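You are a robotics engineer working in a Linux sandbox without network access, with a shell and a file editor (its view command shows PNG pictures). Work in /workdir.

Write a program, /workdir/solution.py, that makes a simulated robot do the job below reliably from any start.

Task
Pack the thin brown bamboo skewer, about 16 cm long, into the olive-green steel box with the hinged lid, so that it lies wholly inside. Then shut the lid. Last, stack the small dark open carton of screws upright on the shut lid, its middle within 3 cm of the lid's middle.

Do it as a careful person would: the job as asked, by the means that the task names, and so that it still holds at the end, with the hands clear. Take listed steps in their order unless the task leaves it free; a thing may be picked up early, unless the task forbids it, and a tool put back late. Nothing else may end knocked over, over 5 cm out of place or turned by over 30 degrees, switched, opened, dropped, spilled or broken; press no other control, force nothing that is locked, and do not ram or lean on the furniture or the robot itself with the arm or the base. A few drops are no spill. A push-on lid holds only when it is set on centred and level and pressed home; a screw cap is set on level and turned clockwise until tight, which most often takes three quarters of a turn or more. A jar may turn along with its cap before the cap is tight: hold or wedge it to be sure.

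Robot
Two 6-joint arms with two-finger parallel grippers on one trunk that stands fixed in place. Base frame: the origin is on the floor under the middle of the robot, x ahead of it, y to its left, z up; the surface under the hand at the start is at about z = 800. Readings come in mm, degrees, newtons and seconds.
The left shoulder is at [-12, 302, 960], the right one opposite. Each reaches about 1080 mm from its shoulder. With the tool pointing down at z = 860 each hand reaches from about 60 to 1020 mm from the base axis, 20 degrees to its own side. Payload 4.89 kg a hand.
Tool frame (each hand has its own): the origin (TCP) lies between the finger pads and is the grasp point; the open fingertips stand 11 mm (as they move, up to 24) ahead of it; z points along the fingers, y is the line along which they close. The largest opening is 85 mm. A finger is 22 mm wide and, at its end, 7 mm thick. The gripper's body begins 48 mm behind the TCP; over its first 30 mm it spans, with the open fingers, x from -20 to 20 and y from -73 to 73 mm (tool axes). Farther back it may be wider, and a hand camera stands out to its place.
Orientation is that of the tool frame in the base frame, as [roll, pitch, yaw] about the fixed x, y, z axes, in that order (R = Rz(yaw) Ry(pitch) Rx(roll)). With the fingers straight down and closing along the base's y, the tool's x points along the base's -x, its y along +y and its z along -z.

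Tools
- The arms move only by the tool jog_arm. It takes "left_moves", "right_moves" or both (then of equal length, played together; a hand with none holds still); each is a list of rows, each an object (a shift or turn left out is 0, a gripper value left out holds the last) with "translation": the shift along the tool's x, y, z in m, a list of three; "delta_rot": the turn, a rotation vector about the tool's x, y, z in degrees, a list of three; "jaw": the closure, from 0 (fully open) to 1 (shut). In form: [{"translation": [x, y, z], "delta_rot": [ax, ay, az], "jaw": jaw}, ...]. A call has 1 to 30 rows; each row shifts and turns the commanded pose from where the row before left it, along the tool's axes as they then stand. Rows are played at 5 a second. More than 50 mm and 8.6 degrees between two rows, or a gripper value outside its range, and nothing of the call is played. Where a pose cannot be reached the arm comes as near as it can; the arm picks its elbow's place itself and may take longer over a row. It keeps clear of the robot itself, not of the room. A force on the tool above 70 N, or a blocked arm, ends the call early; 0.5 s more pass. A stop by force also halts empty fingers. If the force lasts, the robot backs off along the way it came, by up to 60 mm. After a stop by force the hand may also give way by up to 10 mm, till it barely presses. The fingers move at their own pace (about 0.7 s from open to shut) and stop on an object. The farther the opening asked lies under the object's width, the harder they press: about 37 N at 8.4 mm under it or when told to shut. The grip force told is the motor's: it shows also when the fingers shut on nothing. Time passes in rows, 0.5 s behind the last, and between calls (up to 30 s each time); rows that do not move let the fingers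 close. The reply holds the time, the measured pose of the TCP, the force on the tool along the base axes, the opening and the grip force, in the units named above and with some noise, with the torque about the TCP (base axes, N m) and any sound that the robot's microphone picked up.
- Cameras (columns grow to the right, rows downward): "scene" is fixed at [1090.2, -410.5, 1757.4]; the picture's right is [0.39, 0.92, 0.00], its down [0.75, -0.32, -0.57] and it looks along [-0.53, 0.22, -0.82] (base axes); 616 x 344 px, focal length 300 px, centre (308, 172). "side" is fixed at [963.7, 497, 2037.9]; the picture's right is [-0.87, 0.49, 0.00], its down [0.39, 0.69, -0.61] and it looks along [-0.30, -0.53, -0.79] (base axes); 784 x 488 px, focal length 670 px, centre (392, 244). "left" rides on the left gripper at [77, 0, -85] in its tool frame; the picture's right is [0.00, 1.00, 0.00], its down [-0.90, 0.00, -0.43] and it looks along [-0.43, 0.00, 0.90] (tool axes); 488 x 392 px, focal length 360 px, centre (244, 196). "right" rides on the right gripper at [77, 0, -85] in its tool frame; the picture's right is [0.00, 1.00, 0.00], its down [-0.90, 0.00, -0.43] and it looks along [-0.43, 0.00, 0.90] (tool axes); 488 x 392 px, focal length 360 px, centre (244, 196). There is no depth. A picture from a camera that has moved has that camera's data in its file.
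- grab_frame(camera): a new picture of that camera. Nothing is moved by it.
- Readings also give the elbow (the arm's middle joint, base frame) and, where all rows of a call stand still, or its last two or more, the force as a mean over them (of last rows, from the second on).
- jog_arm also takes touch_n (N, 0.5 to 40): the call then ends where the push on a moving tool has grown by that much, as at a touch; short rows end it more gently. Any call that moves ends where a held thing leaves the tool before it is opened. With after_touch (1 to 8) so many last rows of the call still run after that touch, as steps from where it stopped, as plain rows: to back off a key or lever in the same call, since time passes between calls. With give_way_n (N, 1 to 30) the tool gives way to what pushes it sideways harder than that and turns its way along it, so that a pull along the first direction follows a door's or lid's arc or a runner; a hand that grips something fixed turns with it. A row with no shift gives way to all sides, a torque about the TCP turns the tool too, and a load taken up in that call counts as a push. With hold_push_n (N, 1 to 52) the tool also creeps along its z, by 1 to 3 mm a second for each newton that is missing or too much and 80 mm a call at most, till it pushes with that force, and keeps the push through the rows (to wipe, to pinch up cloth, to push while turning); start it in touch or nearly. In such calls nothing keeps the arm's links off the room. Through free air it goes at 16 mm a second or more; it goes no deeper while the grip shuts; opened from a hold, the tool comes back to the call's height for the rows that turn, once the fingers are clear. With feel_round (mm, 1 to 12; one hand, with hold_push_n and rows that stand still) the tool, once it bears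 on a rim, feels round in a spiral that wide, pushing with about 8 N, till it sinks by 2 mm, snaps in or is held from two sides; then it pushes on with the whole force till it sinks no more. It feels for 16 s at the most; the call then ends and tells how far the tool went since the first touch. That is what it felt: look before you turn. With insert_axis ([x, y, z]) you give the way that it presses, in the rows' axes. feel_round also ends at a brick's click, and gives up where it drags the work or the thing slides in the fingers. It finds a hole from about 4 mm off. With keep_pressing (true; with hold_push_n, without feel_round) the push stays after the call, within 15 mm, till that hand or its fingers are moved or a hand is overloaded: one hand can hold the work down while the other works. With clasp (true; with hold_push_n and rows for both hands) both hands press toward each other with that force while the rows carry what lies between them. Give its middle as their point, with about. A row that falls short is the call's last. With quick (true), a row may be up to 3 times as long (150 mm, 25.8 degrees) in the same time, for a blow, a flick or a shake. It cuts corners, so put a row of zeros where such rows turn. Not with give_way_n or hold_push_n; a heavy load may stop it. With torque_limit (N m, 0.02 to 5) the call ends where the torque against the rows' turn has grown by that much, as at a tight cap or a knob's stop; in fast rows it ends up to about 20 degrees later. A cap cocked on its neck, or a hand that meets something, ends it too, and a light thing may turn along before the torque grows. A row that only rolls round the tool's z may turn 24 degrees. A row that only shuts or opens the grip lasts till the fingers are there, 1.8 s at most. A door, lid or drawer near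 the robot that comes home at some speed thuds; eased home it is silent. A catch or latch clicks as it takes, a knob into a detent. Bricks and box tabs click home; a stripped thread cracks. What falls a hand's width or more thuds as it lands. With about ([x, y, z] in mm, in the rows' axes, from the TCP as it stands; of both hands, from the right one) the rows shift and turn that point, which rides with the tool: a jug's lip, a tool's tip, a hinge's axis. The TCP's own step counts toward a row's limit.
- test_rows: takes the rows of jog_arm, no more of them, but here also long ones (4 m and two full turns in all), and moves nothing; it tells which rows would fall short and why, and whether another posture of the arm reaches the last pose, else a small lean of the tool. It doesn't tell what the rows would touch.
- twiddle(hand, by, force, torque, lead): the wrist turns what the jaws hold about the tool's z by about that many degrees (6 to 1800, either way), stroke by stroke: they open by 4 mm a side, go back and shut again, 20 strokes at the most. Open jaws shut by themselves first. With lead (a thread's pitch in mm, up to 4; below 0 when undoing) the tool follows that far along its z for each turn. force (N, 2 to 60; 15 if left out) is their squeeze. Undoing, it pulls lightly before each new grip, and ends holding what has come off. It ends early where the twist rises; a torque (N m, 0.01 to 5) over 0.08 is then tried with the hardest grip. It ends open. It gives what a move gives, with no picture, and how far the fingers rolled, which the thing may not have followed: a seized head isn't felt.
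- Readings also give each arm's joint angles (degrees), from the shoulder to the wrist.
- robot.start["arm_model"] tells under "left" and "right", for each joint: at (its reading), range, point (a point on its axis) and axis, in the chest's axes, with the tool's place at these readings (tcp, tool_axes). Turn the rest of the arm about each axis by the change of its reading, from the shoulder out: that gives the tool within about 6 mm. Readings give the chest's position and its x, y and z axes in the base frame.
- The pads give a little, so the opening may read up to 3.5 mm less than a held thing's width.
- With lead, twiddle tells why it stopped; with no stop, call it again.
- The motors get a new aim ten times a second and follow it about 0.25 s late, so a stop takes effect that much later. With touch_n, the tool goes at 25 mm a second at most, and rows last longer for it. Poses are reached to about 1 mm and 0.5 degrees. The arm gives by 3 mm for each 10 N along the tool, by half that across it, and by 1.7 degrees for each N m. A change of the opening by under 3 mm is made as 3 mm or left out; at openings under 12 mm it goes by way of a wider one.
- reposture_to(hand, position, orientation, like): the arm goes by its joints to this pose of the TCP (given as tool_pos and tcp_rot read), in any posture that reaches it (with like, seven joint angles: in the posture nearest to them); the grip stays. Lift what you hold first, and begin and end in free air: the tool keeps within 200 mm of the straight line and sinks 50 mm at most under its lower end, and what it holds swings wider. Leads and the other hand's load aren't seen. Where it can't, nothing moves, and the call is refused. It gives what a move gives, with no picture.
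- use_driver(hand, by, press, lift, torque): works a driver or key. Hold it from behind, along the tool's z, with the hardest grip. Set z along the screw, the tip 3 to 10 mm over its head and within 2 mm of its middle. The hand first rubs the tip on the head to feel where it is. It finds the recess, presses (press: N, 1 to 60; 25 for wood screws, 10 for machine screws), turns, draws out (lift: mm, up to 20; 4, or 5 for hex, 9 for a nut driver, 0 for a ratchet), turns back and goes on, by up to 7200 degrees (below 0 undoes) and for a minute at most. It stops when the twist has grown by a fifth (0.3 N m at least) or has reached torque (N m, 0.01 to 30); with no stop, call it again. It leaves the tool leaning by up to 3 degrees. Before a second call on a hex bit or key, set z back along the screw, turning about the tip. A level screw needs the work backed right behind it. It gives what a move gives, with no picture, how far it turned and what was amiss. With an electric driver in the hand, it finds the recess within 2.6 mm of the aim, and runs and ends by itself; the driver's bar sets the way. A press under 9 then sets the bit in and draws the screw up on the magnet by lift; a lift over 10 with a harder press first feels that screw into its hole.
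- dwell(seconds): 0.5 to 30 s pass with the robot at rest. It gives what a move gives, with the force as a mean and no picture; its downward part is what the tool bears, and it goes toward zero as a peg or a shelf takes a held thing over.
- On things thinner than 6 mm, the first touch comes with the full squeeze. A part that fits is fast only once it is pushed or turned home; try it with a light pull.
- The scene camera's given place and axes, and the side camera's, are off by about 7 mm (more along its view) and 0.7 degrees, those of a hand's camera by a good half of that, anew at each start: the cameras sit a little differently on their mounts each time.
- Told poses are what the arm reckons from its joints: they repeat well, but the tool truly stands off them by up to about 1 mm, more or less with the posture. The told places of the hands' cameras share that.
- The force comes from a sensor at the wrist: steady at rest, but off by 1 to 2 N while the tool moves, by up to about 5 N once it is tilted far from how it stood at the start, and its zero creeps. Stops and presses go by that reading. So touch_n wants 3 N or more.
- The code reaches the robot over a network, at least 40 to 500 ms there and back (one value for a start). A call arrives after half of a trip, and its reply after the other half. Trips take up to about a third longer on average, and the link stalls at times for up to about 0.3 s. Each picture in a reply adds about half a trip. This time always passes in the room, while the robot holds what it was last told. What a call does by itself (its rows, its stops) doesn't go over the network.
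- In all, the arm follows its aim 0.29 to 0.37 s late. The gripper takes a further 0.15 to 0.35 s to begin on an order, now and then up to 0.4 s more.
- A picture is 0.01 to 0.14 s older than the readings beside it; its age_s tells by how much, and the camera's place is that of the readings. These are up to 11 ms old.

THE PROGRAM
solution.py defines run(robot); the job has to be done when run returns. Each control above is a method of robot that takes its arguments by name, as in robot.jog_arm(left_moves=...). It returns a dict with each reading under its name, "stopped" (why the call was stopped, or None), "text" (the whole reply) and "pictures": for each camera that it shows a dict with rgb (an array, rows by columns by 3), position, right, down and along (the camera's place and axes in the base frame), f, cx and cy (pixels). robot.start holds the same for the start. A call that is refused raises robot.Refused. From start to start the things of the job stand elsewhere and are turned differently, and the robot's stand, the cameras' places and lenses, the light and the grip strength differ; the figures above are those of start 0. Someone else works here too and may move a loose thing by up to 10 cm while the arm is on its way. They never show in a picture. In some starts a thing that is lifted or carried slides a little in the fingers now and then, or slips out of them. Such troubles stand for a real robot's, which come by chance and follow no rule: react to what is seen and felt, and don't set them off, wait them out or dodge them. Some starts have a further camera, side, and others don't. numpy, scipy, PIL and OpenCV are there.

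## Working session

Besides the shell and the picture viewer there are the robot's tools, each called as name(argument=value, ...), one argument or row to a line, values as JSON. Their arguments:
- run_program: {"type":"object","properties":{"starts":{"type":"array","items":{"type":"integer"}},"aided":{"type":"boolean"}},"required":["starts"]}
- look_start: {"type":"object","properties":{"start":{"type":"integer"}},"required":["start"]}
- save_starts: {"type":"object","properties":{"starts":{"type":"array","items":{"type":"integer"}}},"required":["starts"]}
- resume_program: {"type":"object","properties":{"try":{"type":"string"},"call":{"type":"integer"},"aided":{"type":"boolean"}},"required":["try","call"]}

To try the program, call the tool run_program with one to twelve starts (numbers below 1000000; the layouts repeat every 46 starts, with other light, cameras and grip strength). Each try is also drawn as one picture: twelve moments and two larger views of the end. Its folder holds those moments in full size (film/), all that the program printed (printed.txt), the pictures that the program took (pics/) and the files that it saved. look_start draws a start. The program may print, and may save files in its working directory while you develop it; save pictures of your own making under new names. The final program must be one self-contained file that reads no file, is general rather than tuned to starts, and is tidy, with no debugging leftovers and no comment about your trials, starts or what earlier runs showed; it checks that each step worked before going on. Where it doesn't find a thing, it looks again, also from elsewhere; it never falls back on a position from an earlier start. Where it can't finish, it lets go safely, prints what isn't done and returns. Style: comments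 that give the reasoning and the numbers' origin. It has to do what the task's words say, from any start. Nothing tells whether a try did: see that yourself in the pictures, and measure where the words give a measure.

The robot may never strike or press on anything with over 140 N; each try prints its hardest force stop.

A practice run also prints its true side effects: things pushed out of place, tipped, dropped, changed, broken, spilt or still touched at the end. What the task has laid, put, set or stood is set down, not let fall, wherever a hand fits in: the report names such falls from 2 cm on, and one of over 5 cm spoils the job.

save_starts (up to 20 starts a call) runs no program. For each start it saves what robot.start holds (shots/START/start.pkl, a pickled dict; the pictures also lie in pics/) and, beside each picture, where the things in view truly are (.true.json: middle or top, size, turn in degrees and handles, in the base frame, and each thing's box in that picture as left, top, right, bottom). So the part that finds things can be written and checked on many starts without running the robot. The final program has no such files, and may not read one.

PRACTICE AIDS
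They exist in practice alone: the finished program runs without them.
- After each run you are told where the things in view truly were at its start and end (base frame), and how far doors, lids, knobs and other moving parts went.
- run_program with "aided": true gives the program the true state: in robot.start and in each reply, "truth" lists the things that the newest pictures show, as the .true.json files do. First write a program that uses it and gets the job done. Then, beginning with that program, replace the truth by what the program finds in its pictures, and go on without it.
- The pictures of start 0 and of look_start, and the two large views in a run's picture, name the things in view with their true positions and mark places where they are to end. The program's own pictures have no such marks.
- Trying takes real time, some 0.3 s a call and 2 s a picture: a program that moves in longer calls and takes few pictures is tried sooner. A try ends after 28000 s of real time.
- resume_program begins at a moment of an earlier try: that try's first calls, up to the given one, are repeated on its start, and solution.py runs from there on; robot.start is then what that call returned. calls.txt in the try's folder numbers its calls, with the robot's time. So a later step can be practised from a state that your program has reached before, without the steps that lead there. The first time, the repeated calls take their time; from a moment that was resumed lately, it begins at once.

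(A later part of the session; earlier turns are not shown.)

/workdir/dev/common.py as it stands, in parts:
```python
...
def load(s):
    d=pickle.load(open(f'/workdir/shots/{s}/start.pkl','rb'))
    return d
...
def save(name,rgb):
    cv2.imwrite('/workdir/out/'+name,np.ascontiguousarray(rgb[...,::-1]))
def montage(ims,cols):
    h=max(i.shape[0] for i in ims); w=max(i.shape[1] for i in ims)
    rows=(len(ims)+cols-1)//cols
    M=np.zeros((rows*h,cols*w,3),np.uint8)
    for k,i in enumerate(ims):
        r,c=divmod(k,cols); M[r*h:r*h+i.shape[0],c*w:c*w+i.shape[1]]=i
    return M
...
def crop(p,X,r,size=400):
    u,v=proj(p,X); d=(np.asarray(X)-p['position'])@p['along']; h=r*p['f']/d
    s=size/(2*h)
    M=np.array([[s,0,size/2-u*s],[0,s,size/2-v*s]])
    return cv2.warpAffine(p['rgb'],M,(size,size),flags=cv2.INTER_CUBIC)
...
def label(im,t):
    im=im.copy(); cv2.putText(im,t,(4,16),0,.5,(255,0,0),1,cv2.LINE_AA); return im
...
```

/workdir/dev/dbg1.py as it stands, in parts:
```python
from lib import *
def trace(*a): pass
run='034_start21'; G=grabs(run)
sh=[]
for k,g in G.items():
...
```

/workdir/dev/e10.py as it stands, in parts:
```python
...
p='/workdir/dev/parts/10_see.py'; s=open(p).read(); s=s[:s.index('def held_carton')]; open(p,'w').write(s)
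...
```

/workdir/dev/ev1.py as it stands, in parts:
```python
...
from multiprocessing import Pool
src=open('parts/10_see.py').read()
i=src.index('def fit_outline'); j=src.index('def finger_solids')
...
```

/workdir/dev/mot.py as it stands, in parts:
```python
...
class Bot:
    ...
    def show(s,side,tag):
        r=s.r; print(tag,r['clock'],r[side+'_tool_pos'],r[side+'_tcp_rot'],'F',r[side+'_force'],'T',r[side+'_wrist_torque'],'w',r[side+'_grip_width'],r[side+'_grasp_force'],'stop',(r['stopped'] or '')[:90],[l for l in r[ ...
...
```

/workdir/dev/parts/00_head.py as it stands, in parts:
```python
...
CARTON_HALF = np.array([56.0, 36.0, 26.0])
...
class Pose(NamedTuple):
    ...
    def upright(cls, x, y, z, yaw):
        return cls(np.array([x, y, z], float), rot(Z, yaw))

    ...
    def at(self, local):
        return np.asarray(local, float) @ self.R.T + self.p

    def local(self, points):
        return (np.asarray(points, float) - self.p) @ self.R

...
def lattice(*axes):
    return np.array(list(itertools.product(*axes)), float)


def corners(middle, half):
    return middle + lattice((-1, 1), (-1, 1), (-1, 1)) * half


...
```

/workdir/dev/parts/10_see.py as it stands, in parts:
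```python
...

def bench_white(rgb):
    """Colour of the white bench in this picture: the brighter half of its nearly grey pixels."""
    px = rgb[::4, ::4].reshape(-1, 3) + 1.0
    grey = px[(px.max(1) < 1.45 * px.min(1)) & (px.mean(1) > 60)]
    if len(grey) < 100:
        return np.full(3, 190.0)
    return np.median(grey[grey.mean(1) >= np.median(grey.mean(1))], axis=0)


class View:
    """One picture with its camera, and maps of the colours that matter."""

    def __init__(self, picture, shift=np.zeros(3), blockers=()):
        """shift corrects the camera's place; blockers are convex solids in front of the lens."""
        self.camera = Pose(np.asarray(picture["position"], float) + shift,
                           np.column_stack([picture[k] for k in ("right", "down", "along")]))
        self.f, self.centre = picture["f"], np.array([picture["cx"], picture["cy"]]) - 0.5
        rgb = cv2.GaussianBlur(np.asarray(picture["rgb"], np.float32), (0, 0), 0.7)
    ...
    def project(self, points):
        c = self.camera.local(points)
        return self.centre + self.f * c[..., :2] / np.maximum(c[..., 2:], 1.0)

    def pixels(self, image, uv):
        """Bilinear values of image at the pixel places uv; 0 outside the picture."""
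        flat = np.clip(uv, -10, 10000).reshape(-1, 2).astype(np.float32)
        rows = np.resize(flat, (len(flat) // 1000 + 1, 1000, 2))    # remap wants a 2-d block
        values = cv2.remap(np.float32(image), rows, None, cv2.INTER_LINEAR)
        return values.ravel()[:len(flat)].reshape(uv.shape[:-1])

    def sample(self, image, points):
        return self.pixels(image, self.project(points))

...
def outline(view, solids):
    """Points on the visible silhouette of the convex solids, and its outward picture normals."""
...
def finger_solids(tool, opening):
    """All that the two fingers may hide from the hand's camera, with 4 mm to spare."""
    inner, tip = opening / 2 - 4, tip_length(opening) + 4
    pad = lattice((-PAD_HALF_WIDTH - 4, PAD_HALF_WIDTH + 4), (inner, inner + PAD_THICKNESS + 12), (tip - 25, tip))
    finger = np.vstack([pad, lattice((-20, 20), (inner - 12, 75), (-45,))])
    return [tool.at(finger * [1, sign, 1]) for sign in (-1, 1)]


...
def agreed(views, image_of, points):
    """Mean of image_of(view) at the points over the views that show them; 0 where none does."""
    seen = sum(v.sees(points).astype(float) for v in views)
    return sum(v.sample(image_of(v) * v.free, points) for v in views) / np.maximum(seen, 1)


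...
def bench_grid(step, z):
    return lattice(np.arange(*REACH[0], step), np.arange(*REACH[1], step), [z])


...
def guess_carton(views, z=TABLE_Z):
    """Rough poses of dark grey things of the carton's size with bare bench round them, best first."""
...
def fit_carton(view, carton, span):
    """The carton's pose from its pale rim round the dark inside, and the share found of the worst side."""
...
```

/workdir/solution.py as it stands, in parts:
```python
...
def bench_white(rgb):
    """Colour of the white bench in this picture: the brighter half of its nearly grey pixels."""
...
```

View /tmp/s32917.png

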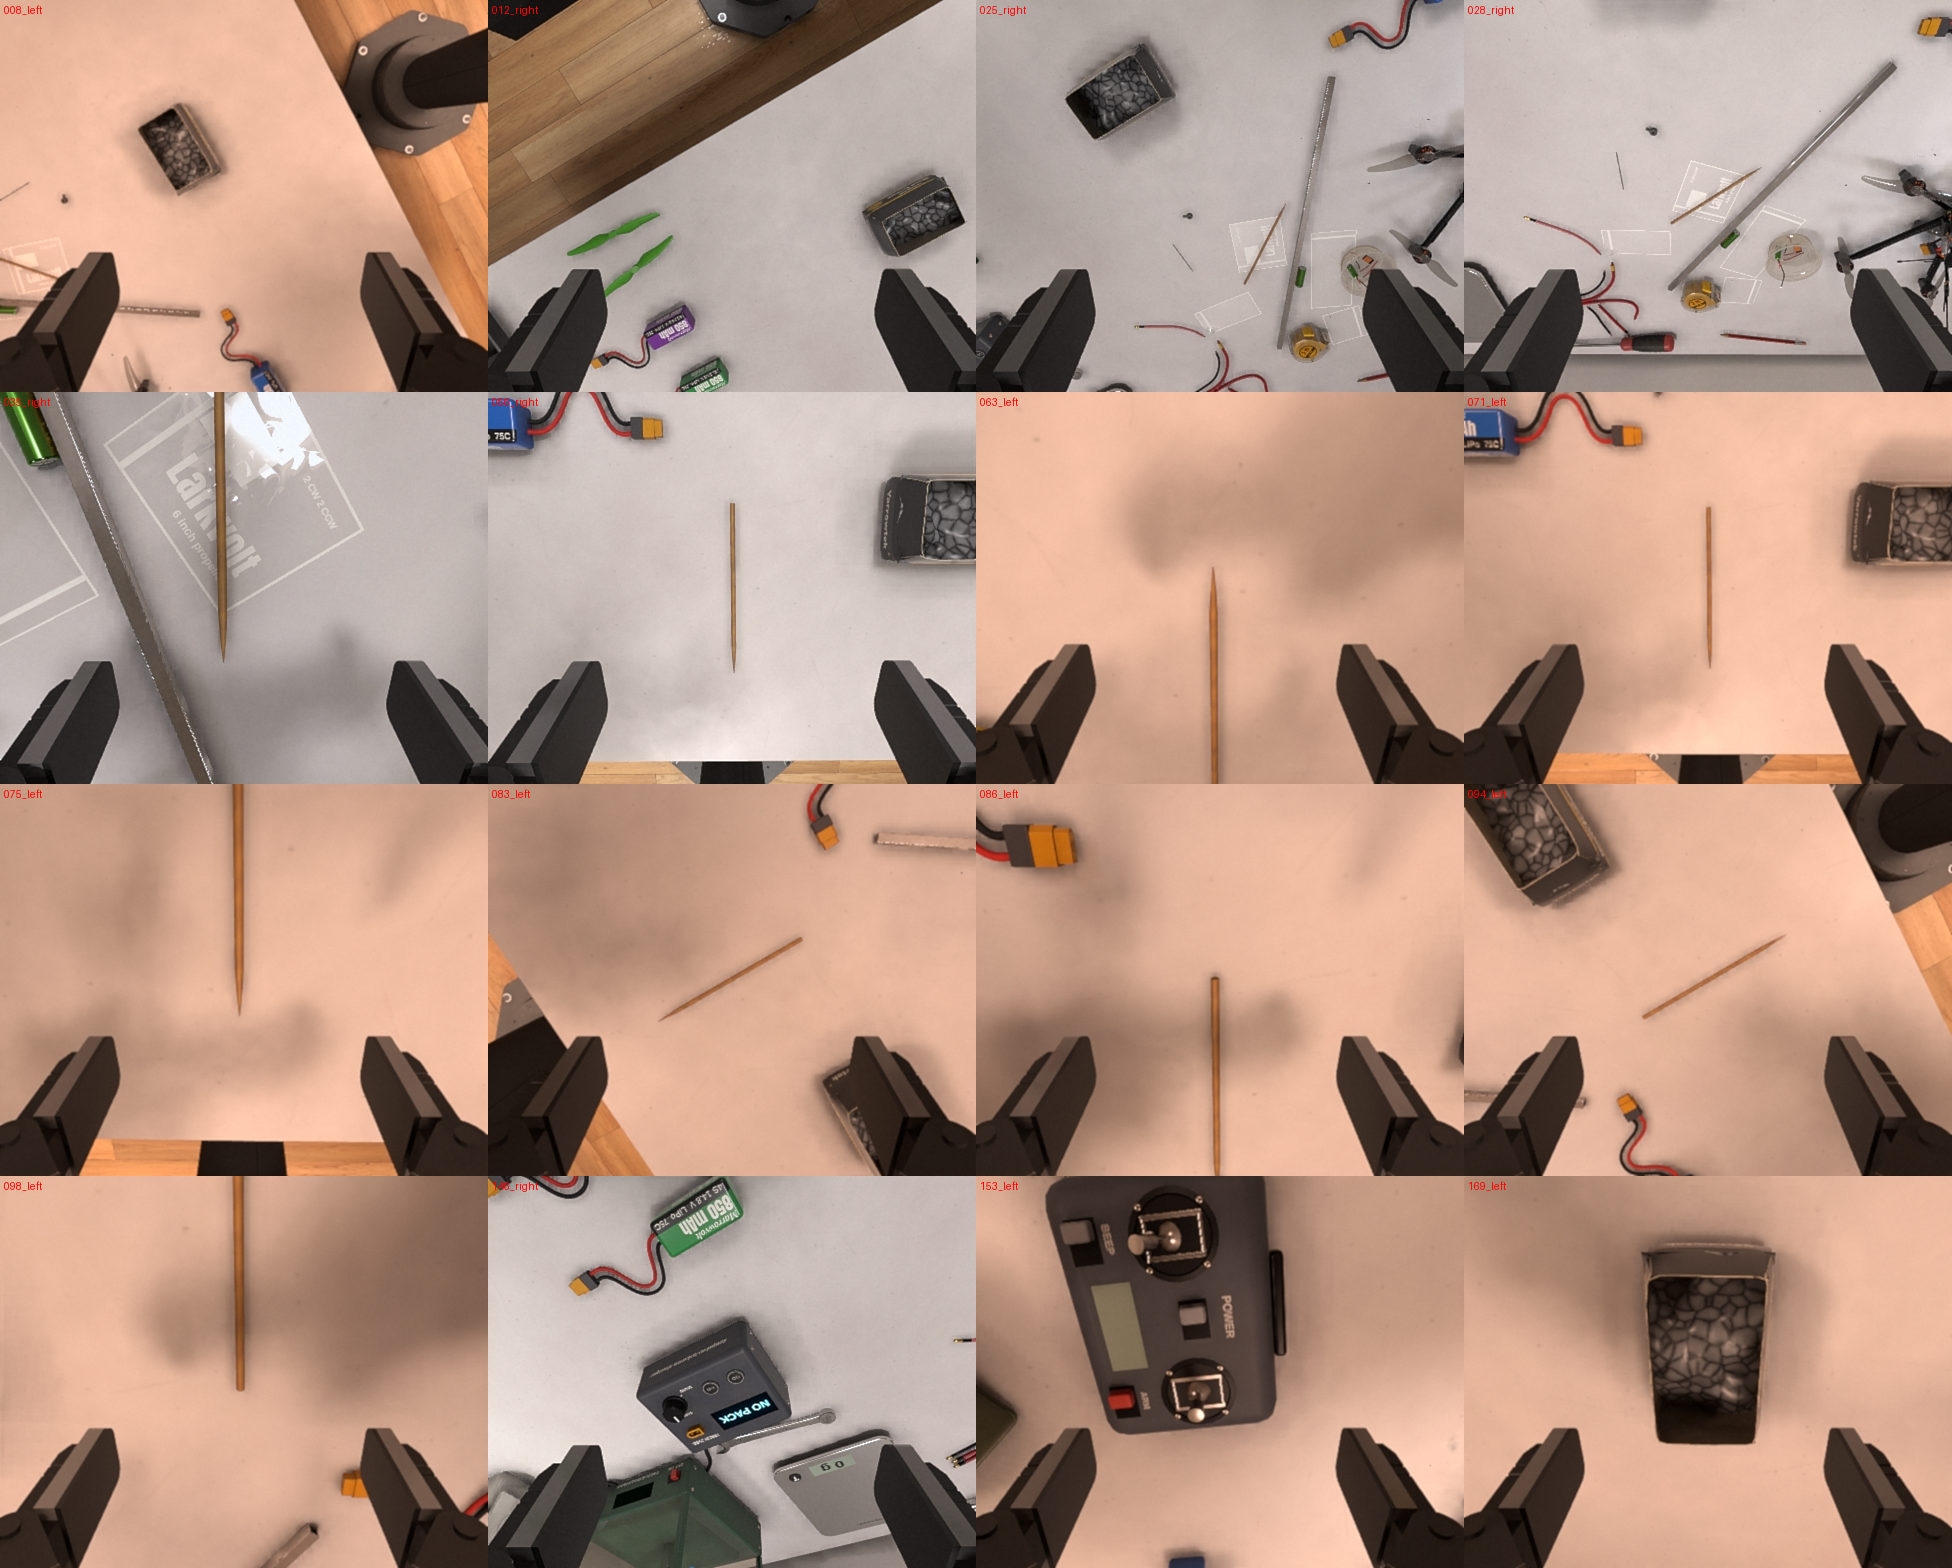

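```bash
cd /workdir && cat dev/common.py; ls dev; python3 - <<'E'
import sys; sys.path.insert(0,'/workdir')
import numpy as np, glob, cv2
from PIL import Image
import solution as S
for f in sorted(glob.glob('runs/042_start32917/pics/*.png')):
    rgb=cv2.GaussianBlur(np.asarray(Image.open(f).convert('RGB'),np.float32),(0,0),0.7)
    px=rgb[::4,::4].reshape(-1,3)+1
    n=((px.max(1)<1.45*px.min(1))&(px.mean(1)>60)).sum()
    br=px[px.mean(1)>np.percentile(px.mean(1),60)]
    m=np.median(br,0)
    print(f[-14:], S.bench_white(rgb).round(), n, m.round(), (m.max()/m.min()).round(2))
E
```

```text
import pickle, json, glob, os, numpy as np, cv2
def load(s):
    d=pickle.load(open(f'/workdir/shots/{s}/start.pkl','rb'))
    return d
def truth(s):
    T={}
    for f in glob.glob(f'/workdir/shots/{s}/pics/*.true.json'):
        cam=f.split('_')[-1].split('.')[0]
        for t in json.load(open(f))['things']:
            T.setdefault(t['name'],dict(t,cams=[]))['cams'].append(cam)
    return T
def starts():
    return sorted(int(x) for x in os.listdir('/workdir/shots'))
def save(name,rgb):
    cv2.imwrite('/workdir/out/'+name,np.ascontiguousarray(rgb[...,::-1]))
def montage(ims,cols):
    h=max(i.shape[0] for i in ims); w=max(i.shape[1] for i in ims)
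    rows=(len(ims)+cols-1)//cols
    M=np.zeros((rows*h,cols*w,3),np.uint8)
    for k,i in enumerate(ims):
        r,c=divmod(k,cols); M[r*h:r*h+i.shape[0],c*w:c*w+i.shape[1]]=i
    return M
def proj(p,X):
    X=np.asarray(X,float)-p['position']
    z=X@p['along']
    return np.stack([p['cx']+p['f']*(X@p['right'])/z,p['cy']+p['f']*(X@p['down'])/z],-1)
def crop(p,X,r,size=400):
    u,v=proj(p,X); d=(np.asarray(X)-p['position'])@p['along']; h=r*p['f']/d
    s=size/(2*h)
    M=np.array([[s,0,size/2-u*s],[0,s,size/2-v*s]])
    return cv2.warpAffine(p['rgb'],M,(size,size),flags=cv2.INTER_CUBIC)
def grabs(run):
    return {os.path.basename(f)[:-4]:pickle.load(open(f,'rb')) for f in sorted(glob.glob(f'/workdir/runs/{run}/g*.pkl'))}
def label(im,t):
    im=im.copy(); cv2.putText(im,t,(4,16),0,.5,(255,0,0),1,cv2.LINE_AA); return im
def ray(p,u,v):
    d=p['along']+p['right']*(u-p['cx'])/p['f']+p['down']*(v-p['cy'])/p['f']; return d/np.linalg.norm(d)
def tri(obs):
    A=np.zeros((3,3));b=np.zeros(3)
    for p,u,v in obs:
        d=ray(p,u,v);M=np.eye(3)-np.outer(d,d);A+=M;b+=M@p['position']
    return np.linalg.solve(A,b)
bag.py
build.py
cache.pkl
cache.py
col.py
common.py
dbg1.py
devtail.py
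e1.py
e10.py
e11.py
e12.py
e13.py
e14.py
e15.py
e16.py
e17.py
e18.py
e19.py
e2.py
e20.py
e21.py
e22.py
e23.py
e24.py
e25.py
e26.py
e27.py
e3.py
e4.py
e5.py
e6.py
e7.py
e8.py
e9.py
ed.py
ev1.py
ev2.py
exp2.py
exp3.py
exp4.py
exp5.py
exp6.py
exp_tail.py
feas.py
feas2.py
final_v1.py
inj1.py
kin.py
lg.py
lib.py
m.py
mkexp.py
mot.py
moved.py
ov.py
ov2.py
parts
piv.py
q.py
slides.py
sm.py
st.py
t1.py
x1.py
s/000_left.png [240. 193. 170.] 1061 [229. 181. 156.] 1.47
/000_right.png [206. 194. 190.] 8052 [205. 193. 189.] 1.09
/000_scene.png [181. 167. 160.] 9606 [183. 164. 157.] 1.17
s/000_side.png [193. 187. 183.] 15630 [193. 182. 178.] 1.08
s/003_left.png [256. 210. 179.] 1096 [234. 184. 158.] 1.49
s/006_left.png [190. 190. 190.] 96 [206. 161. 138.] 1.5
s/008_left.png [240. 192. 168.] 738 [242. 191. 164.] 1.47
/012_right.png [194. 183. 179.] 6932 [193. 182. 177.] 1.09
s/016_left.png [255. 207. 180.] 1056 [246. 193. 166.] 1.48
s/019_left.png [256. 233. 194.] 277 [195. 141. 108.] 1.81
s/021_left.png [256. 228. 188.] 133 [227. 174. 148.] 1.53
/025_right.png [190. 179. 176.] 10613 [190. 180. 177.] 1.07
/028_right.png [211. 200. 196.] 10748 [212. 200. 197.] 1.08
/030_right.png [210. 199. 194.] 9199 [210. 198. 194.] 1.08
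/035_right.png [194. 183. 180.] 10790 [194. 184. 181.] 1.08
/056_right.png [219. 207. 202.] 10330 [220. 207. 203.] 1.08
s/063_left.png [190. 190. 190.] 22 [239. 188. 162.] 1.48
s/067_left.png [256. 207. 178.] 1283 [239. 181. 154.] 1.56
s/071_left.png [256. 209. 179.] 621 [246. 194. 166.] 1.48
s/075_left.png [190. 190. 190.] 41 [239. 188. 161.] 1.49
s/080_left.png [244. 196. 172.] 741 [228. 177. 152.] 1.51
s/083_left.png [225. 179. 156.] 201 [227. 179. 154.] 1.48
s/086_left.png [190. 190. 190.] 36 [237. 187. 160.] 1.48
s/092_left.png [256. 210. 180.] 1197 [234. 179. 152.] 1.53
s/094_left.png [236. 188. 164.] 440 [237. 187. 160.] 1.48
s/098_left.png [225. 179. 156.] 375 [231. 182. 157.] 1.48
s/110_left.png [233. 188. 166.] 1559 [220. 175. 150.] 1.46
s/119_left.png [190. 190. 190.] 88 [205. 152. 127.] 1.61
s/123_left.png [256. 208. 178.] 299 [230. 180. 154.] 1.5
s/125_left.png [139. 115. 119.] 334 [225. 176. 150.] 1.5
s/129_left.png [256. 212. 185.] 1237 [229. 181. 155.] 1.48
s/140_left.png [256. 211. 181.] 1187 [245. 189. 161.] 1.51
s/143_left.png [136. 110.  97.] 135 [236. 186. 160.] 1.48
/146_right.png [204. 192. 188.] 10159 [205. 193. 189.] 1.08
s/150_left.png [237. 192. 169.] 2904 [225. 179. 155.] 1.45
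s/153_left.png [242. 196. 172.] 2861 [215. 170. 146.] 1.47
s/160_left.png [240. 193. 169.] 495 [228. 179. 153.] 1.48
s/162_left.png [214. 173. 153.] 2208 [196. 156. 134.] 1.46
s/164_left.png [223. 178. 155.] 302 [239. 188. 162.] 1.47
s/169_left.png [140. 113.  99.] 205 [232. 183. 157.] 1.48
s/178_left.png [136. 110.  96.] 563 [165. 123. 101.] 1.63
s/188_left.png [256. 208. 178.] 551 [230. 176. 150.] 1.53
```

```bash
cd /workdir && sed -n 112,154p runs/042_start32917/calls.txt; python3 - <<'E'
from PIL import Image, ImageDraw
def sheet(run, names, out, cols=4):
    ims=[]
    for n in names:
        im=Image.open(f'runs/{run}/pics/{n}.png').convert('RGB').resize((488,392)); ImageDraw.Draw(im).text((4,4),n,fill=(255,0,0)); ims.append(im)
    w,h=ims[0].size
    S=Image.new('RGB',(w*cols,h*((len(ims)+cols-1)//cols)))
    for i,im in enumerate(ims): S.paste(im,((i%cols)*w,(i//cols)*h))
    S.save(out)
sheet('042_start32917',['000_scene','000_side','143_left','146_right','150_left','153_left','160_left','162_left'],'/tmp/s32917b.png')
E
```

```text
112 282.0 s jog_arm
113 282.2 s grab_frame
114 288.5 s jog_arm
115 291.7 s jog_arm
116 291.9 s grab_frame
117 295.4 s jog_arm
118 298.6 s jog_arm
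119 298.8 s grab_frame
120 303.7 s jog_arm
121 305.1 s jog_arm
122 305.3 s grab_frame
123 307.5 s jog_arm
124 309.3 s jog_arm
125 311.4 s jog_arm
126 314.2 s jog_arm
127 317.7 s jog_arm
128 317.8 s grab_frame
129 321.2 s jog_arm
130 321.3 s grab_frame
131 325.9 s jog_arm
132 326.1 s grab_frame
133 333.3 s jog_arm
134 335.6 s jog_arm
135 337.0 s jog_arm
136 337.2 s grab_frame
137 339.2 s jog_arm
138 341.0 s jog_arm
139 343.7 s jog_arm
140 346.0 s jog_arm
141 347.4 s jog_arm
142 350.0 s jog_arm
143 354.7 s jog_arm
144 354.8 s grab_frame
145 356.9 s jog_arm
146 361.8 s jog_arm
147 362.9 s jog_arm
148 363.9 s jog_arm
149 364.9 s jog_arm
150 366.8 s jog_arm
151 369.4 s jog_arm
152 373.8 s jog_arm
153 373.9 s grab_frame
154 376.6 s jog_arm
```

View /tmp/s32917b.png

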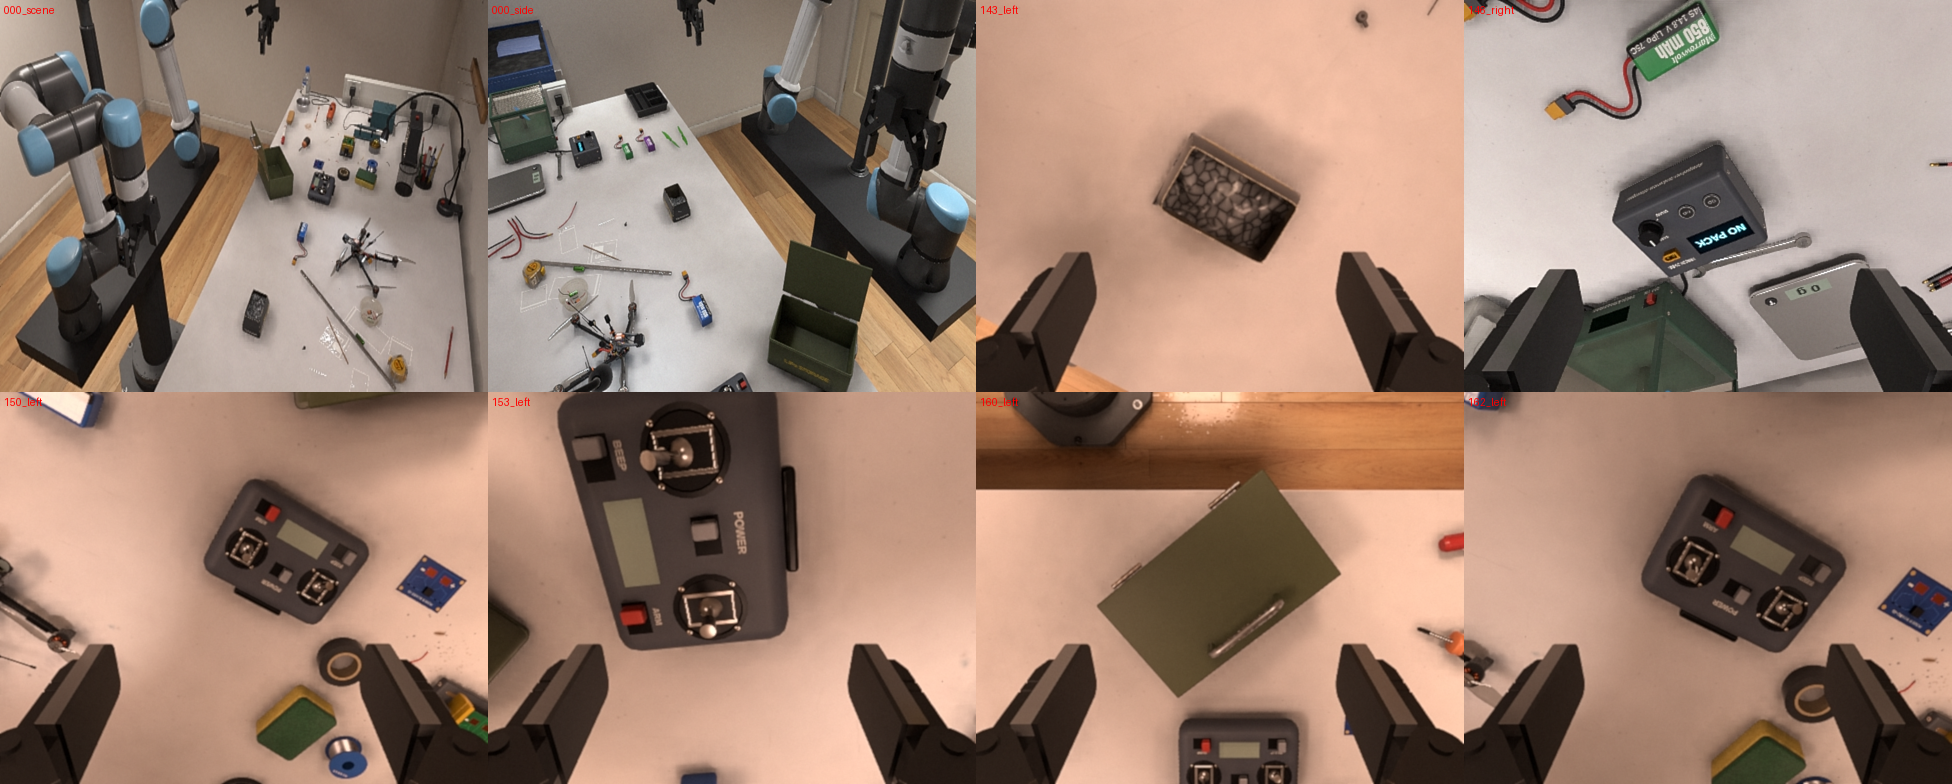

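```bash
cd /workdir; ls runs | wc -l; ls runs/*/pics/*.png | wc -l; ls shots | wc -l; nproc; cat > dev/ds.py <<'E'
import sys, glob, json, os, numpy as np, cv2
from PIL import Image
def pictures(pattern='/workdir/runs/*'):
    for run in sorted(glob.glob(pattern)):
        for f in sorted(glob.glob(run+'/pics/*.png')):
            yield f
def picture(f):
    j=f[:-4]+'.json'
    if not os.path.exists(j):
        cam=f.split('_')[-1][:-4]; j=os.path.dirname(f)+f'/000_{cam}.json'
    d=json.load(open(j)); d={k:(np.array(v) if isinstance(v,list) else v) for k,v in d.items()}
    d['rgb']=np.asarray(Image.open(f).convert('RGB')); return d
E
cat > dev/w1.py <<'E'
from ds import *
import pickle
from multiprocessing import Pool
def small(f):
    rgb=cv2.GaussianBlur(np.asarray(Image.open(f).convert('RGB'),np.float32),(0,0),0.7)
    return rgb[::4,::4].round().astype(np.uint8)
fs=list(pictures())+list(pictures('/workdir/shots/*'))
with Pool(4) as p: D=dict(zip(fs,p.map(small,fs,50)))
pickle.dump(D,open('/tmp/small.pkl','wb')); print(len(D))
E
cd dev && time python3 w1.py; cat build.py; cat devtail.py
```

```text
185
4039
60
2
4279
import glob,sys,re
src=''.join(open(f).read() for f in sorted(glob.glob('/workdir/dev/parts/*.py')))
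if len(sys.argv)>1 and sys.argv[1]=='final':
    src=''.join(l for l in src.splitlines(True) if not re.match(r'\s*trace\(',l))
else:
    src+=open('/workdir/dev/devtail.py').read()
open('/workdir/solution.py','w').write(src)


# ---- development only
import pickle, time
LOG=[]; STATE={'n':0}
def fmt(a):
    if isinstance(a,Pose):
        e=Rotation.from_matrix(a.R).as_euler('xyz',degrees=True)
        return '(%.1f %.1f %.1f|%.0f %.0f %.1f)'%(*a.p,*e)
    if isinstance(a,(list,tuple)): return '['+' '.join(map(fmt,a))+']'
    if isinstance(a,(float,np.floating)): return '%.2f'%a
    return str(a)
def trace(*a): LOG.append('%s %s'%(STATE.get('clock'),' '.join(map(fmt,a))))
NAMES={'long bamboo skewer':'sk','steel battery box':'box','battery box lid':'lid','box of wood screws':'ct'}
class Spy:
    def __init__(s,robot): s.r=robot; s.start=robot.start; s.Refused=robot.Refused; s.last=dict(robot.start)
    def jog_arm(s,**k):
        r=s.r.jog_arm(**k); s.last.update(r); STATE['clock']=r['clock']
        h=[l for l in r['text'].split('\n') if l.startswith('heard') or 'out of reach' in l]
        if 'out of reach' in r['text']: trace('   q',r['left_joint angles'],r['right_joint angles'])
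        if h or (r['stopped'] and 'as was asked' not in r['stopped']): trace('   !!',h,r['stopped'])
        return r
    def test_rows(s,**k):
        r=s.r.test_rows(**k); trace('   test',r['text']); return r
    def grab_frame(s,camera):
        r=s.r.grab_frame(camera=camera); d=dict(s.last,**r); d.pop('arm_model',None)
        pickle.dump(d,open('g%02d_%s.pkl'%(STATE['n'],camera),'wb'))
        trace('  pic %d %s'%(STATE['n'],camera),*['%s %s %s'%(NAMES[t['name']],t['centre'],t.get('yaw',t.get('now'))) for t in r.get('truth',[]) if t['name'] in NAMES])
        STATE['n']+=1
        return r
_run=run
def run(robot):
    t=time.process_time()
    try: _run(Spy(robot))
    finally:
        trace('cpu',time.process_time()-t)
        open('log.txt','w').write('\n'.join(LOG)+'\n')
_leave=Job.leave
def leave(s):
    h,p=s.tried[0]; s.look_at(np.r_[p.p[:2]+[20,-25],800],330); _leave(s)
Job.leave=leave
_run2=run
def run(robot):
    P=robot.start.setdefault('pictures',{})
    if len(P)<3:
        for side in ('left','right'):
            if robot.start[side+'_grip_width']<80: robot.start.update(robot.jog_arm(**{side+'_moves':[{'jaw':0}]}))
        P={}
        for c in ('left','right','scene'): P.update(robot.grab_frame(camera=c)['pictures'])
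        robot.start['pictures']=P
    _run2(robot)
real	0m16.535s
user	0m28.140s
sys	0m1.825s
```

```bash
cd /workdir/dev && cat > w2.py <<'E'
import pickle, numpy as np, collections, os
D=pickle.load(open('/tmp/small.pkl','rb'))
def old(px):
    grey = px[(px.max(1) < 1.45 * px.min(1)) & (px.mean(1) > 60)]
    if len(grey) < 100: return np.full(3, 190.0)
    return np.median(grey[grey.mean(1) >= np.median(grey.mean(1))], axis=0)
def new(px,q=20,lo=0.6,top=95,band=0.15):
    light=px[:,1]
    bright=px[light>lo*np.percentile(light,top)]
    w=np.log(bright[:,0]/bright[:,2])
    g=bright[w<np.percentile(w,q)+band]
    return np.median(g[g[:,1]>=np.median(g[:,1])],axis=0)
R={}
for f,im in D.items():
    px=im.reshape(-1,3)+1.0
    R[f]=(old(px),new(px))
G=collections.defaultdict(list)
for f in R: G[(f.split('/pics')[0].split('/')[-1].split('start')[-1],f.split('_')[-1][:-4])].append(f)
ch=lambda w:np.log(w[[0,2]]/w[1])
casts=[];bad=[[],[]]
for k,fs in G.items():
    c=np.median([ch(R[f][1]) for f in fs],0); casts.append((c[0]-c[1],*c,k,len(fs)))
    L=np.median([R[f][1][1] for f in fs])
    if len(fs)<3: continue
    for f in fs:
        for m in (0,1):
            e=np.abs(ch(R[f][m])-c).max(); l=np.log(R[f][m][1]/L)
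            if e>0.05 or abs(l)>0.3: bad[m].append((round(e,2),round(l,2),f[9:],R[f][m].round()))
casts.sort(key=lambda c:c[0])
for c in casts[:5]+casts[-14:]: print(np.round(np.exp(c[0]),2),np.round(c[1:3],2),c[3:])
print(len(casts), np.percentile([np.exp(c[0]) for c in casts],[1,10,50,90,99]))
for m in (0,1):
    print('bad',m,len(bad[m]))
for b in sorted(bad[1],key=lambda b:-b[0])[:40]: print(b)
d=np.array([np.r_[ch(o)-ch(n),np.log(o[1]/n[1])] for o,n in R.values()])
print(np.percentile(d,[1,5,50,95,99],axis=0).round(3))
E
python3 w2.py
```

```text
0.87 [-0.09  0.05] (('33', 'scene'), 3)
0.91 [-0.06  0.04] (('117', 'left'), 3)
0.95 [-0.02  0.02] (('23143', 'side'), 1)
0.99 [-0.01  0.01] (('123', 'side'), 1)
0.99 [0.05 0.06] (('11925', 'side'), 1)
1.24 [ 0.12 -0.1 ] (('18', 'right'), 2)
1.25 [ 0.14 -0.08] (('15', 'left'), 60)
1.25 [ 0.14 -0.09] (('8688', 'right'), 1)
1.25 [ 0.14 -0.08] (('50', 'side'), 1)
1.25 [ 0.16 -0.07] (('23237', 'left'), 27)
1.26 [ 0.13 -0.1 ] (('23312', 'side'), 1)
1.26 [ 0.16 -0.07] (('6479', 'side'), 1)
1.26 [ 0.15 -0.08] (('123', 'left'), 27)
1.26 [ 0.16 -0.07] (('51', 'side'), 1)
1.27 [ 0.15 -0.09] (('23480', 'left'), 7)
1.29 [ 0.15 -0.1 ] (('124', 'scene'), 1)
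1.29 [ 0.15 -0.1 ] (('21', 'scene'), 5)
1.32 [ 0.16 -0.11] (('33058', 'scene'), 1)
1.48 [ 0.24 -0.15] (('32917', 'left'), 32)
548 [0.99740817 1.06860602 1.12703559 1.1906372  1.26338963]
bad 0 25
bad 1 13
(np.float64(0.22), np.float64(-0.38), 'runs/016_start19/pics/022_left.png', array([183., 146., 118.]))
(np.float64(0.13), np.float64(0.16), 'runs/019_start15/pics/088_left.png', array([256., 255., 237.]))
(np.float64(0.13), np.float64(0.15), 'runs/034_start15/pics/088_left.png', array([256., 253., 233.]))
(np.float64(0.12), np.float64(0.15), 'runs/015_start15/pics/023_left.png', array([256., 252., 234.]))
(np.float64(0.1), np.float64(-0.05), 'runs/005_start2/pics/026_right.png', array([169., 161., 137.]))
(np.float64(0.09), np.float64(0.01), 'runs/006_start2/pics/021_right.png', array([182., 172., 148.]))
(np.float64(0.08), np.float64(0.13), 'runs/037_start126/pics/036_left.png', array([255., 253., 234.]))
(np.float64(0.07), np.float64(0.1), 'runs/015_start15/pics/016_left.png', array([256., 240., 221.]))
(np.float64(0.06), np.float64(0.09), 'runs/015_start15/pics/011_left.png', array([256., 237., 218.]))
(np.float64(0.06), np.float64(0.08), 'runs/034_start15/pics/042_left.png', array([256., 236., 218.]))
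(np.float64(0.02), np.float64(-0.6), 'runs/009_start43/pics/010_left.png', array([114., 107., 105.]))
(np.float64(0.01), np.float64(-0.66), 'runs/009_start43/pics/021_left.png', array([108., 101., 100.]))
(np.float64(0.01), np.float64(-0.6), 'runs/009_start43/pics/033_left.png', array([115., 107., 106.]))
[[-0.009 -0.009 -0.096]
 [-0.005 -0.006 -0.042]
 [ 0.    -0.    -0.01 ]
 [ 0.006  0.005  0.   ]
 [ 0.009  0.009  0.   ]]
```

```bash
cd /workdir/dev && cat > w3.py <<'E'
import pickle, numpy as np, collections, os
D=pickle.load(open('/tmp/small.pkl','rb'))
def old(px):
    grey = px[(px.max(1) < 1.45 * px.min(1)) & (px.mean(1) > 60)]
    if len(grey) < 100: return np.full(3, 190.0)
    return np.median(grey[grey.mean(1) >= np.median(grey.mean(1))], axis=0)
def new(px,q=20,lo=0.6,top=95,band=0.15):
    light=px[:,1]
    bright=px[light>lo*np.percentile(light,top)]
    w=np.log(bright[:,0]/bright[:,2])
    g=bright[w<np.percentile(w,q)+band]
    return np.median(g[g[:,1]>=np.median(g[:,1])],axis=0)
def two(px,q=20,lo=0.6,top=97,band=0.25,floor=60):
    bright=px[px[:,1]>lo*np.percentile(px[:,1],top)]
    w=np.percentile(bright[:,0]/bright[:,2],q)
    g=px[(px[:,0]/px[:,2]<w*np.exp(band))&(px.mean(1)>floor)]
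    if len(g)<20: return np.full(3,190.)
    return np.median(g[g.mean(1)>=np.median(g.mean(1))],axis=0)
fs=[f for i,f in enumerate(D)]
P={f:D[f].reshape(-1,3)+1.0 for f in fs}
ch=lambda w:np.log(w[[0,2]]/w[1])
G=collections.defaultdict(list)
for f in fs: G[(f.split('/pics')[0].split('/')[-1].split('start')[-1],f.split('_')[-1][:-4])].append(f)
N={f:new(P[f]) for f in fs}; O={f:old(P[f]) for f in fs}
C={}
for k,g in G.items():
    for f in g: C[f]=(np.median([ch(N[x]) for x in g],0),np.median([N[x][1] for x in g]))
def ev(name,fn,show=0):
    R={f:fn(P[f]) for f in fs}
    e=np.array([np.abs(ch(R[f])-C[f][0]).max() for f in fs]); l=np.array([np.log(R[f][1]/C[f][1]) for f in fs])
    d=np.array([np.log(R[f][1]/O[f][1]) for f in fs])
    print(name,'chroma>.05',(e>.05).sum(),'>.1',(e>.1).sum(),'light<-.3',(l<-.3).sum(),'vs old',np.percentile(d,[.5,2,50,98,99.5]).round(3))
    for i in np.argsort(-e)[:show]: print('   ',fs[i][9:],e[i].round(2),R[fs[i]].round())
ev('old',old)
ev('new',new)
ev('new .25',lambda p:new(p,band=.25),6)
ev('new .2 q30 top98',lambda p:new(p,band=.2,q=30,top=98),6)
ev('two',two,6)
ev('two .2',lambda p:two(p,band=.2),6)
E
python3 w3.py; python3 - <<'E'
from PIL import Image
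fs=['runs/016_start19/pics/022_left.png','runs/019_start15/pics/088_left.png','runs/005_start2/pics/026_right.png','runs/009_start43/pics/010_left.png']
S=Image.new('RGB',(488*4,392))
for i,f in enumerate(fs): S.paste(Image.open('/workdir/'+f).convert('RGB'),(488*i,0))
S.save('/tmp/b.png')
E
```

```text
old chroma>.05 18 >.1 13 light<-.3 10 vs old [0. 0. 0. 0. 0.]
new chroma>.05 10 >.1 4 light<-.3 4 vs old [-0.011  0.     0.01   0.066  0.117]
new .25 chroma>.05 10 >.1 5 light<-.3 4 vs old [-0.011  0.     0.01   0.066  0.117]
    runs/016_start19/pics/022_left.png 0.27 [189. 147. 113.]
    runs/019_start15/pics/088_left.png 0.13 [256. 255. 236.]
    runs/034_start15/pics/088_left.png 0.13 [256. 253. 233.]
    runs/015_start15/pics/023_left.png 0.12 [256. 252. 234.]
    runs/005_start2/pics/026_right.png 0.1 [169. 160. 136.]
    runs/006_start2/pics/021_right.png 0.09 [181. 171. 147.]
new .2 q30 top98 chroma>.05 13 >.1 7 light<-.3 3 vs old [-0.016  0.     0.01   0.07   0.119]
    runs/016_start19/pics/022_left.png 0.28 [204. 161. 123.]
    runs/019_start15/pics/029_left.png 0.23 [226. 170. 124.]
    runs/019_start15/pics/025_left.png 0.22 [240. 182. 135.]
    runs/009_start20/pics/271_left.png 0.17 [204. 172. 141.]
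    runs/019_start15/pics/088_left.png 0.13 [256. 255. 236.]
    runs/034_start15/pics/088_left.png 0.13 [256. 253. 233.]
two chroma>.05 11 >.1 6 light<-.3 6 vs old [-0.035 -0.009  0.     0.005  0.011]
    runs/016_start19/pics/022_left.png 0.28 [169. 129.  98.]
    runs/006_start2/pics/067_right.png 0.16 [124. 117.  94.]
    runs/019_start15/pics/088_left.png 0.13 [256. 254. 235.]
    runs/034_start15/pics/088_left.png 0.13 [256. 253. 232.]
    runs/015_start15/pics/023_left.png 0.12 [256. 252. 234.]
    runs/005_start2/pics/026_right.png 0.1 [166. 157. 133.]
two .2 chroma>.05 11 >.1 6 light<-.3 6 vs old [-0.02  -0.006  0.     0.011  0.028]
    runs/016_start19/pics/022_left.png 0.27 [169. 130. 100.]
    runs/019_start15/pics/088_left.png 0.13 [256. 255. 236.]
    runs/034_start15/pics/088_left.png 0.13 [256. 253. 232.]
    runs/015_start15/pics/023_left.png 0.12 [256. 252. 234.]
    runs/006_start2/pics/067_right.png 0.11 [127. 119. 100.]
    runs/005_start2/pics/026_right.png 0.1 [166. 158. 134.]
```

View /tmp/b.png

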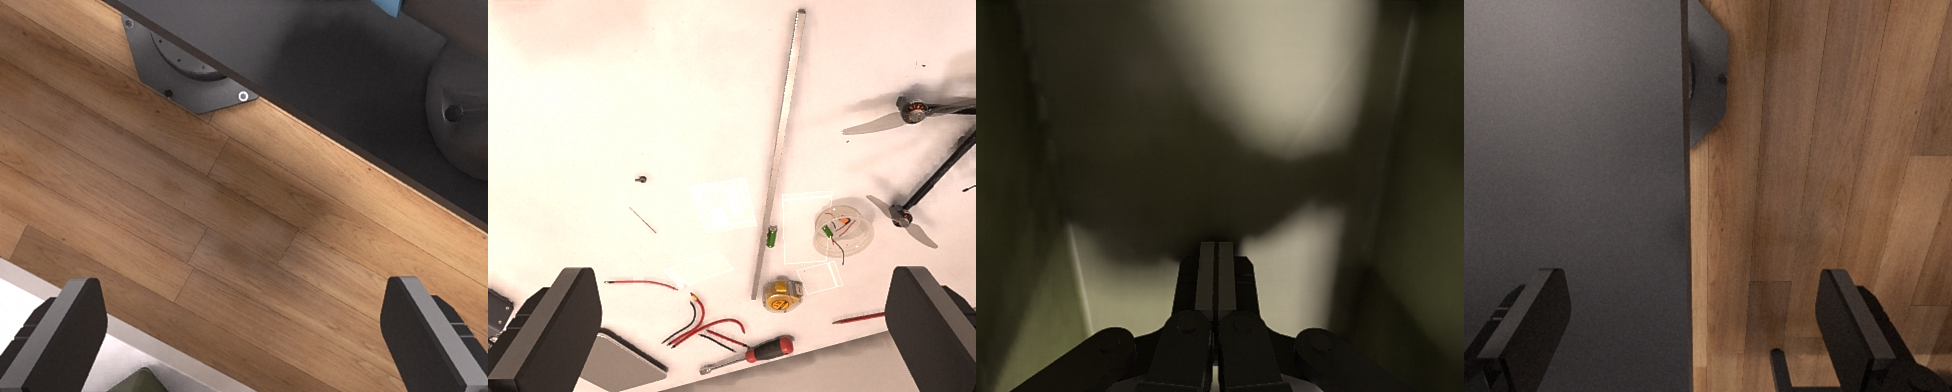

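```bash
cd /workdir/dev && cat ed.py && python3 - <<'E'
p='parts/10_see.py'; s=open(p).read()
a=s.index('def bench_white'); b=s.index('class View:')
s=s[:a]+'''def bench_white(rgb):
    """Colour of the white bench in this picture: the brighter half of its nearly grey pixels."""
    px = rgb[::4, ::4].reshape(-1, 3) + 1.0
    warmth, light = px[:, 0] / px[:, 2], px[:, 1] / np.percentile(px[:, 1], 97)
    # The camera's cast may be as strong as a colour, so grey is what the least warm bright things
    # show. The wooden floor is 1.6 times as warm as that.
    grey = px[(warmth < 1.25 * np.percentile(warmth[light > 0.6], 15)) & (light > 0.3)]
    return np.median(grey[grey.mean(1) >= np.median(grey.mean(1))], axis=0)


'''+s[b:]
open(p,'w').write(s)
src=''.join(open(f).read() for f in sorted(__import__('glob').glob('parts/*.py')))
open('cur.py','w').write(src+'\ndef trace(*a): pass\n')
E
cat > c1.py <<'E'
from ds import *
import pickle, cur as S
from multiprocessing import Pool
CAM=np.array([[0,1,0],[-0.9026,0,-0.4305],[-0.4305,0,0.9026]]).T
def view_of(f,opening=85):
    p=picture(f); R=np.column_stack([p[k] for k in ('right','down','along')])@CAM.T
    tool=S.Pose(p['position']-R@S.CAMERA_AT,R)
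    return S.View(p,blockers=S.finger_solids(tool,opening))
def work(f):
    v=view_of(f); out=[]
    if v.camera.p[2]<1000 or v.camera.R[2,2]>-0.5: return out
    seeds=[]
    for z in (800.,891.):
        g=S.guess_carton([v],z)
        if z>800: g=g[:1]
        seeds+=[(1,p) for p in g]
    grid=S.bench_grid(30,800.)
    core=S.agreed([v],lambda v:v.dark*v.grey,grid[:,None]+S.lattice((-30,0,30),(-30,0,30),(45,))).mean(1)
    pts=grid[(core>0.7)&(grid[:,0]>390)&(np.linalg.norm(grid-v.camera.p,axis=1)<520)]
    rng=np.random.default_rng(0)
    for p in pts[rng.permutation(len(pts))[:6]]:
        seeds+=[(0,S.Pose.upright(*p,y)) for y in (0,60,90,120)]
    for kind,p in seeds:
        c,s=S.fit_carton(v,p,20)
        if s>=0.3 and not any(np.linalg.norm(c.p-o[2])<4 and abs(np.sin(np.radians(c.yaw-o[3])))<.05 for o in out): out.append((f,kind,c.p,c.yaw,s))
    return out
if __name__=='__main__':
    fs=[f for pat in ('038*','039*','041*','042*') for f in pictures('/workdir/runs/'+pat) if f.endswith(('left.png','right.png'))]
    print(len(fs))
    with Pool(2) as p: R=sum(p.map(work,fs,10),[])
    pickle.dump(R,open('/tmp/c1.pkl','wb')); print(len(R))
E
time OMP_NUM_THREADS=1 python3 c1.py
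```

```text
def sub(part,*pairs):
    import glob
    p=glob.glob('/workdir/dev/parts/%s*'%part)[0]; s=open(p).read()
    for a,b in zip(pairs[::2],pairs[1::2]):
        assert s.count(a)==1,(s.count(a),a)
        s=s.replace(a,b)
    open(p,'w').write(s)
def between(part,a,b,new):
    import glob
    p=glob.glob('/workdir/dev/parts/%s*'%part)[0]; s=open(p).read()
    assert s.count(a)==1,(s.count(a),a)
    i=s.index(a); j=s.index(b,i+1)
    open(p,'w').write(s[:i]+new+s[j:])
795
367
real	1m4.575s
user	1m59.372s
sys	0m7.503s
```

```bash
cd /workdir/dev && cat > c2.py <<'E'
from c1 import *
from common import crop, montage, label, save
R=pickle.load(open('/tmp/c1.pkl','rb'))
def feats(v,c):
    hull=c.at(S.corners(S.Z*S.CARTON_HALF[2],S.CARTON_HALF))
    pts,n=S.outline(v,[hull])
    per=v.f/v.camera.local(c.p)[2]
    uv=v.project(pts)+9*per*n
    ok=v.pixels(v.free,uv)>0.99
    around=v.pixels(v.dark*v.grey,uv)[ok].mean() if ok.any() else -1
    ins=c.at(S.lattice(np.arange(-42,43,2),np.arange(-23,24,2),[55]))
    col=1-v.sample(v.grey,ins).mean()
    return around,col
rows=[]
for f,kind,p,yaw,s in R:
    if s<0.4: continue
    v=view_of(f); c=S.Pose.upright(*p,yaw)
    rows.append((*feats(v,c),s,f,kind,p,yaw))
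rows.sort(key=lambda r:-r[0])
pickle.dump(rows,open('/tmp/c2.pkl','wb'))
print(len(rows), np.histogram([r[0] for r in rows],np.arange(-0.05,1.01,.05))[0])
ims=[]
for a,col,s,f,kind,p,yaw in rows[:48]:
    P=picture(f); P['rgb']=P['rgb'].copy(); v=view_of(f); c=S.Pose.upright(*p,yaw)
    cv2.polylines(P['rgb'],[cv2.convexHull(np.int32(v.project(c.at(S.RIM))))],True,(0,255,0),1)
    ims.append(label(crop(P,p+[0,0,40],110,220),'a%.2f c%.2f s%.2f k%d z%d'%(a,col,s,kind,p[2]-800)))
save('m.png',montage(ims,8))
E
python3 c2.py
```

```text
269 [ 0 62 60 32 25 17  9  7 14  8 11 12  5  2  1  1  1  1  0  1  0]
```

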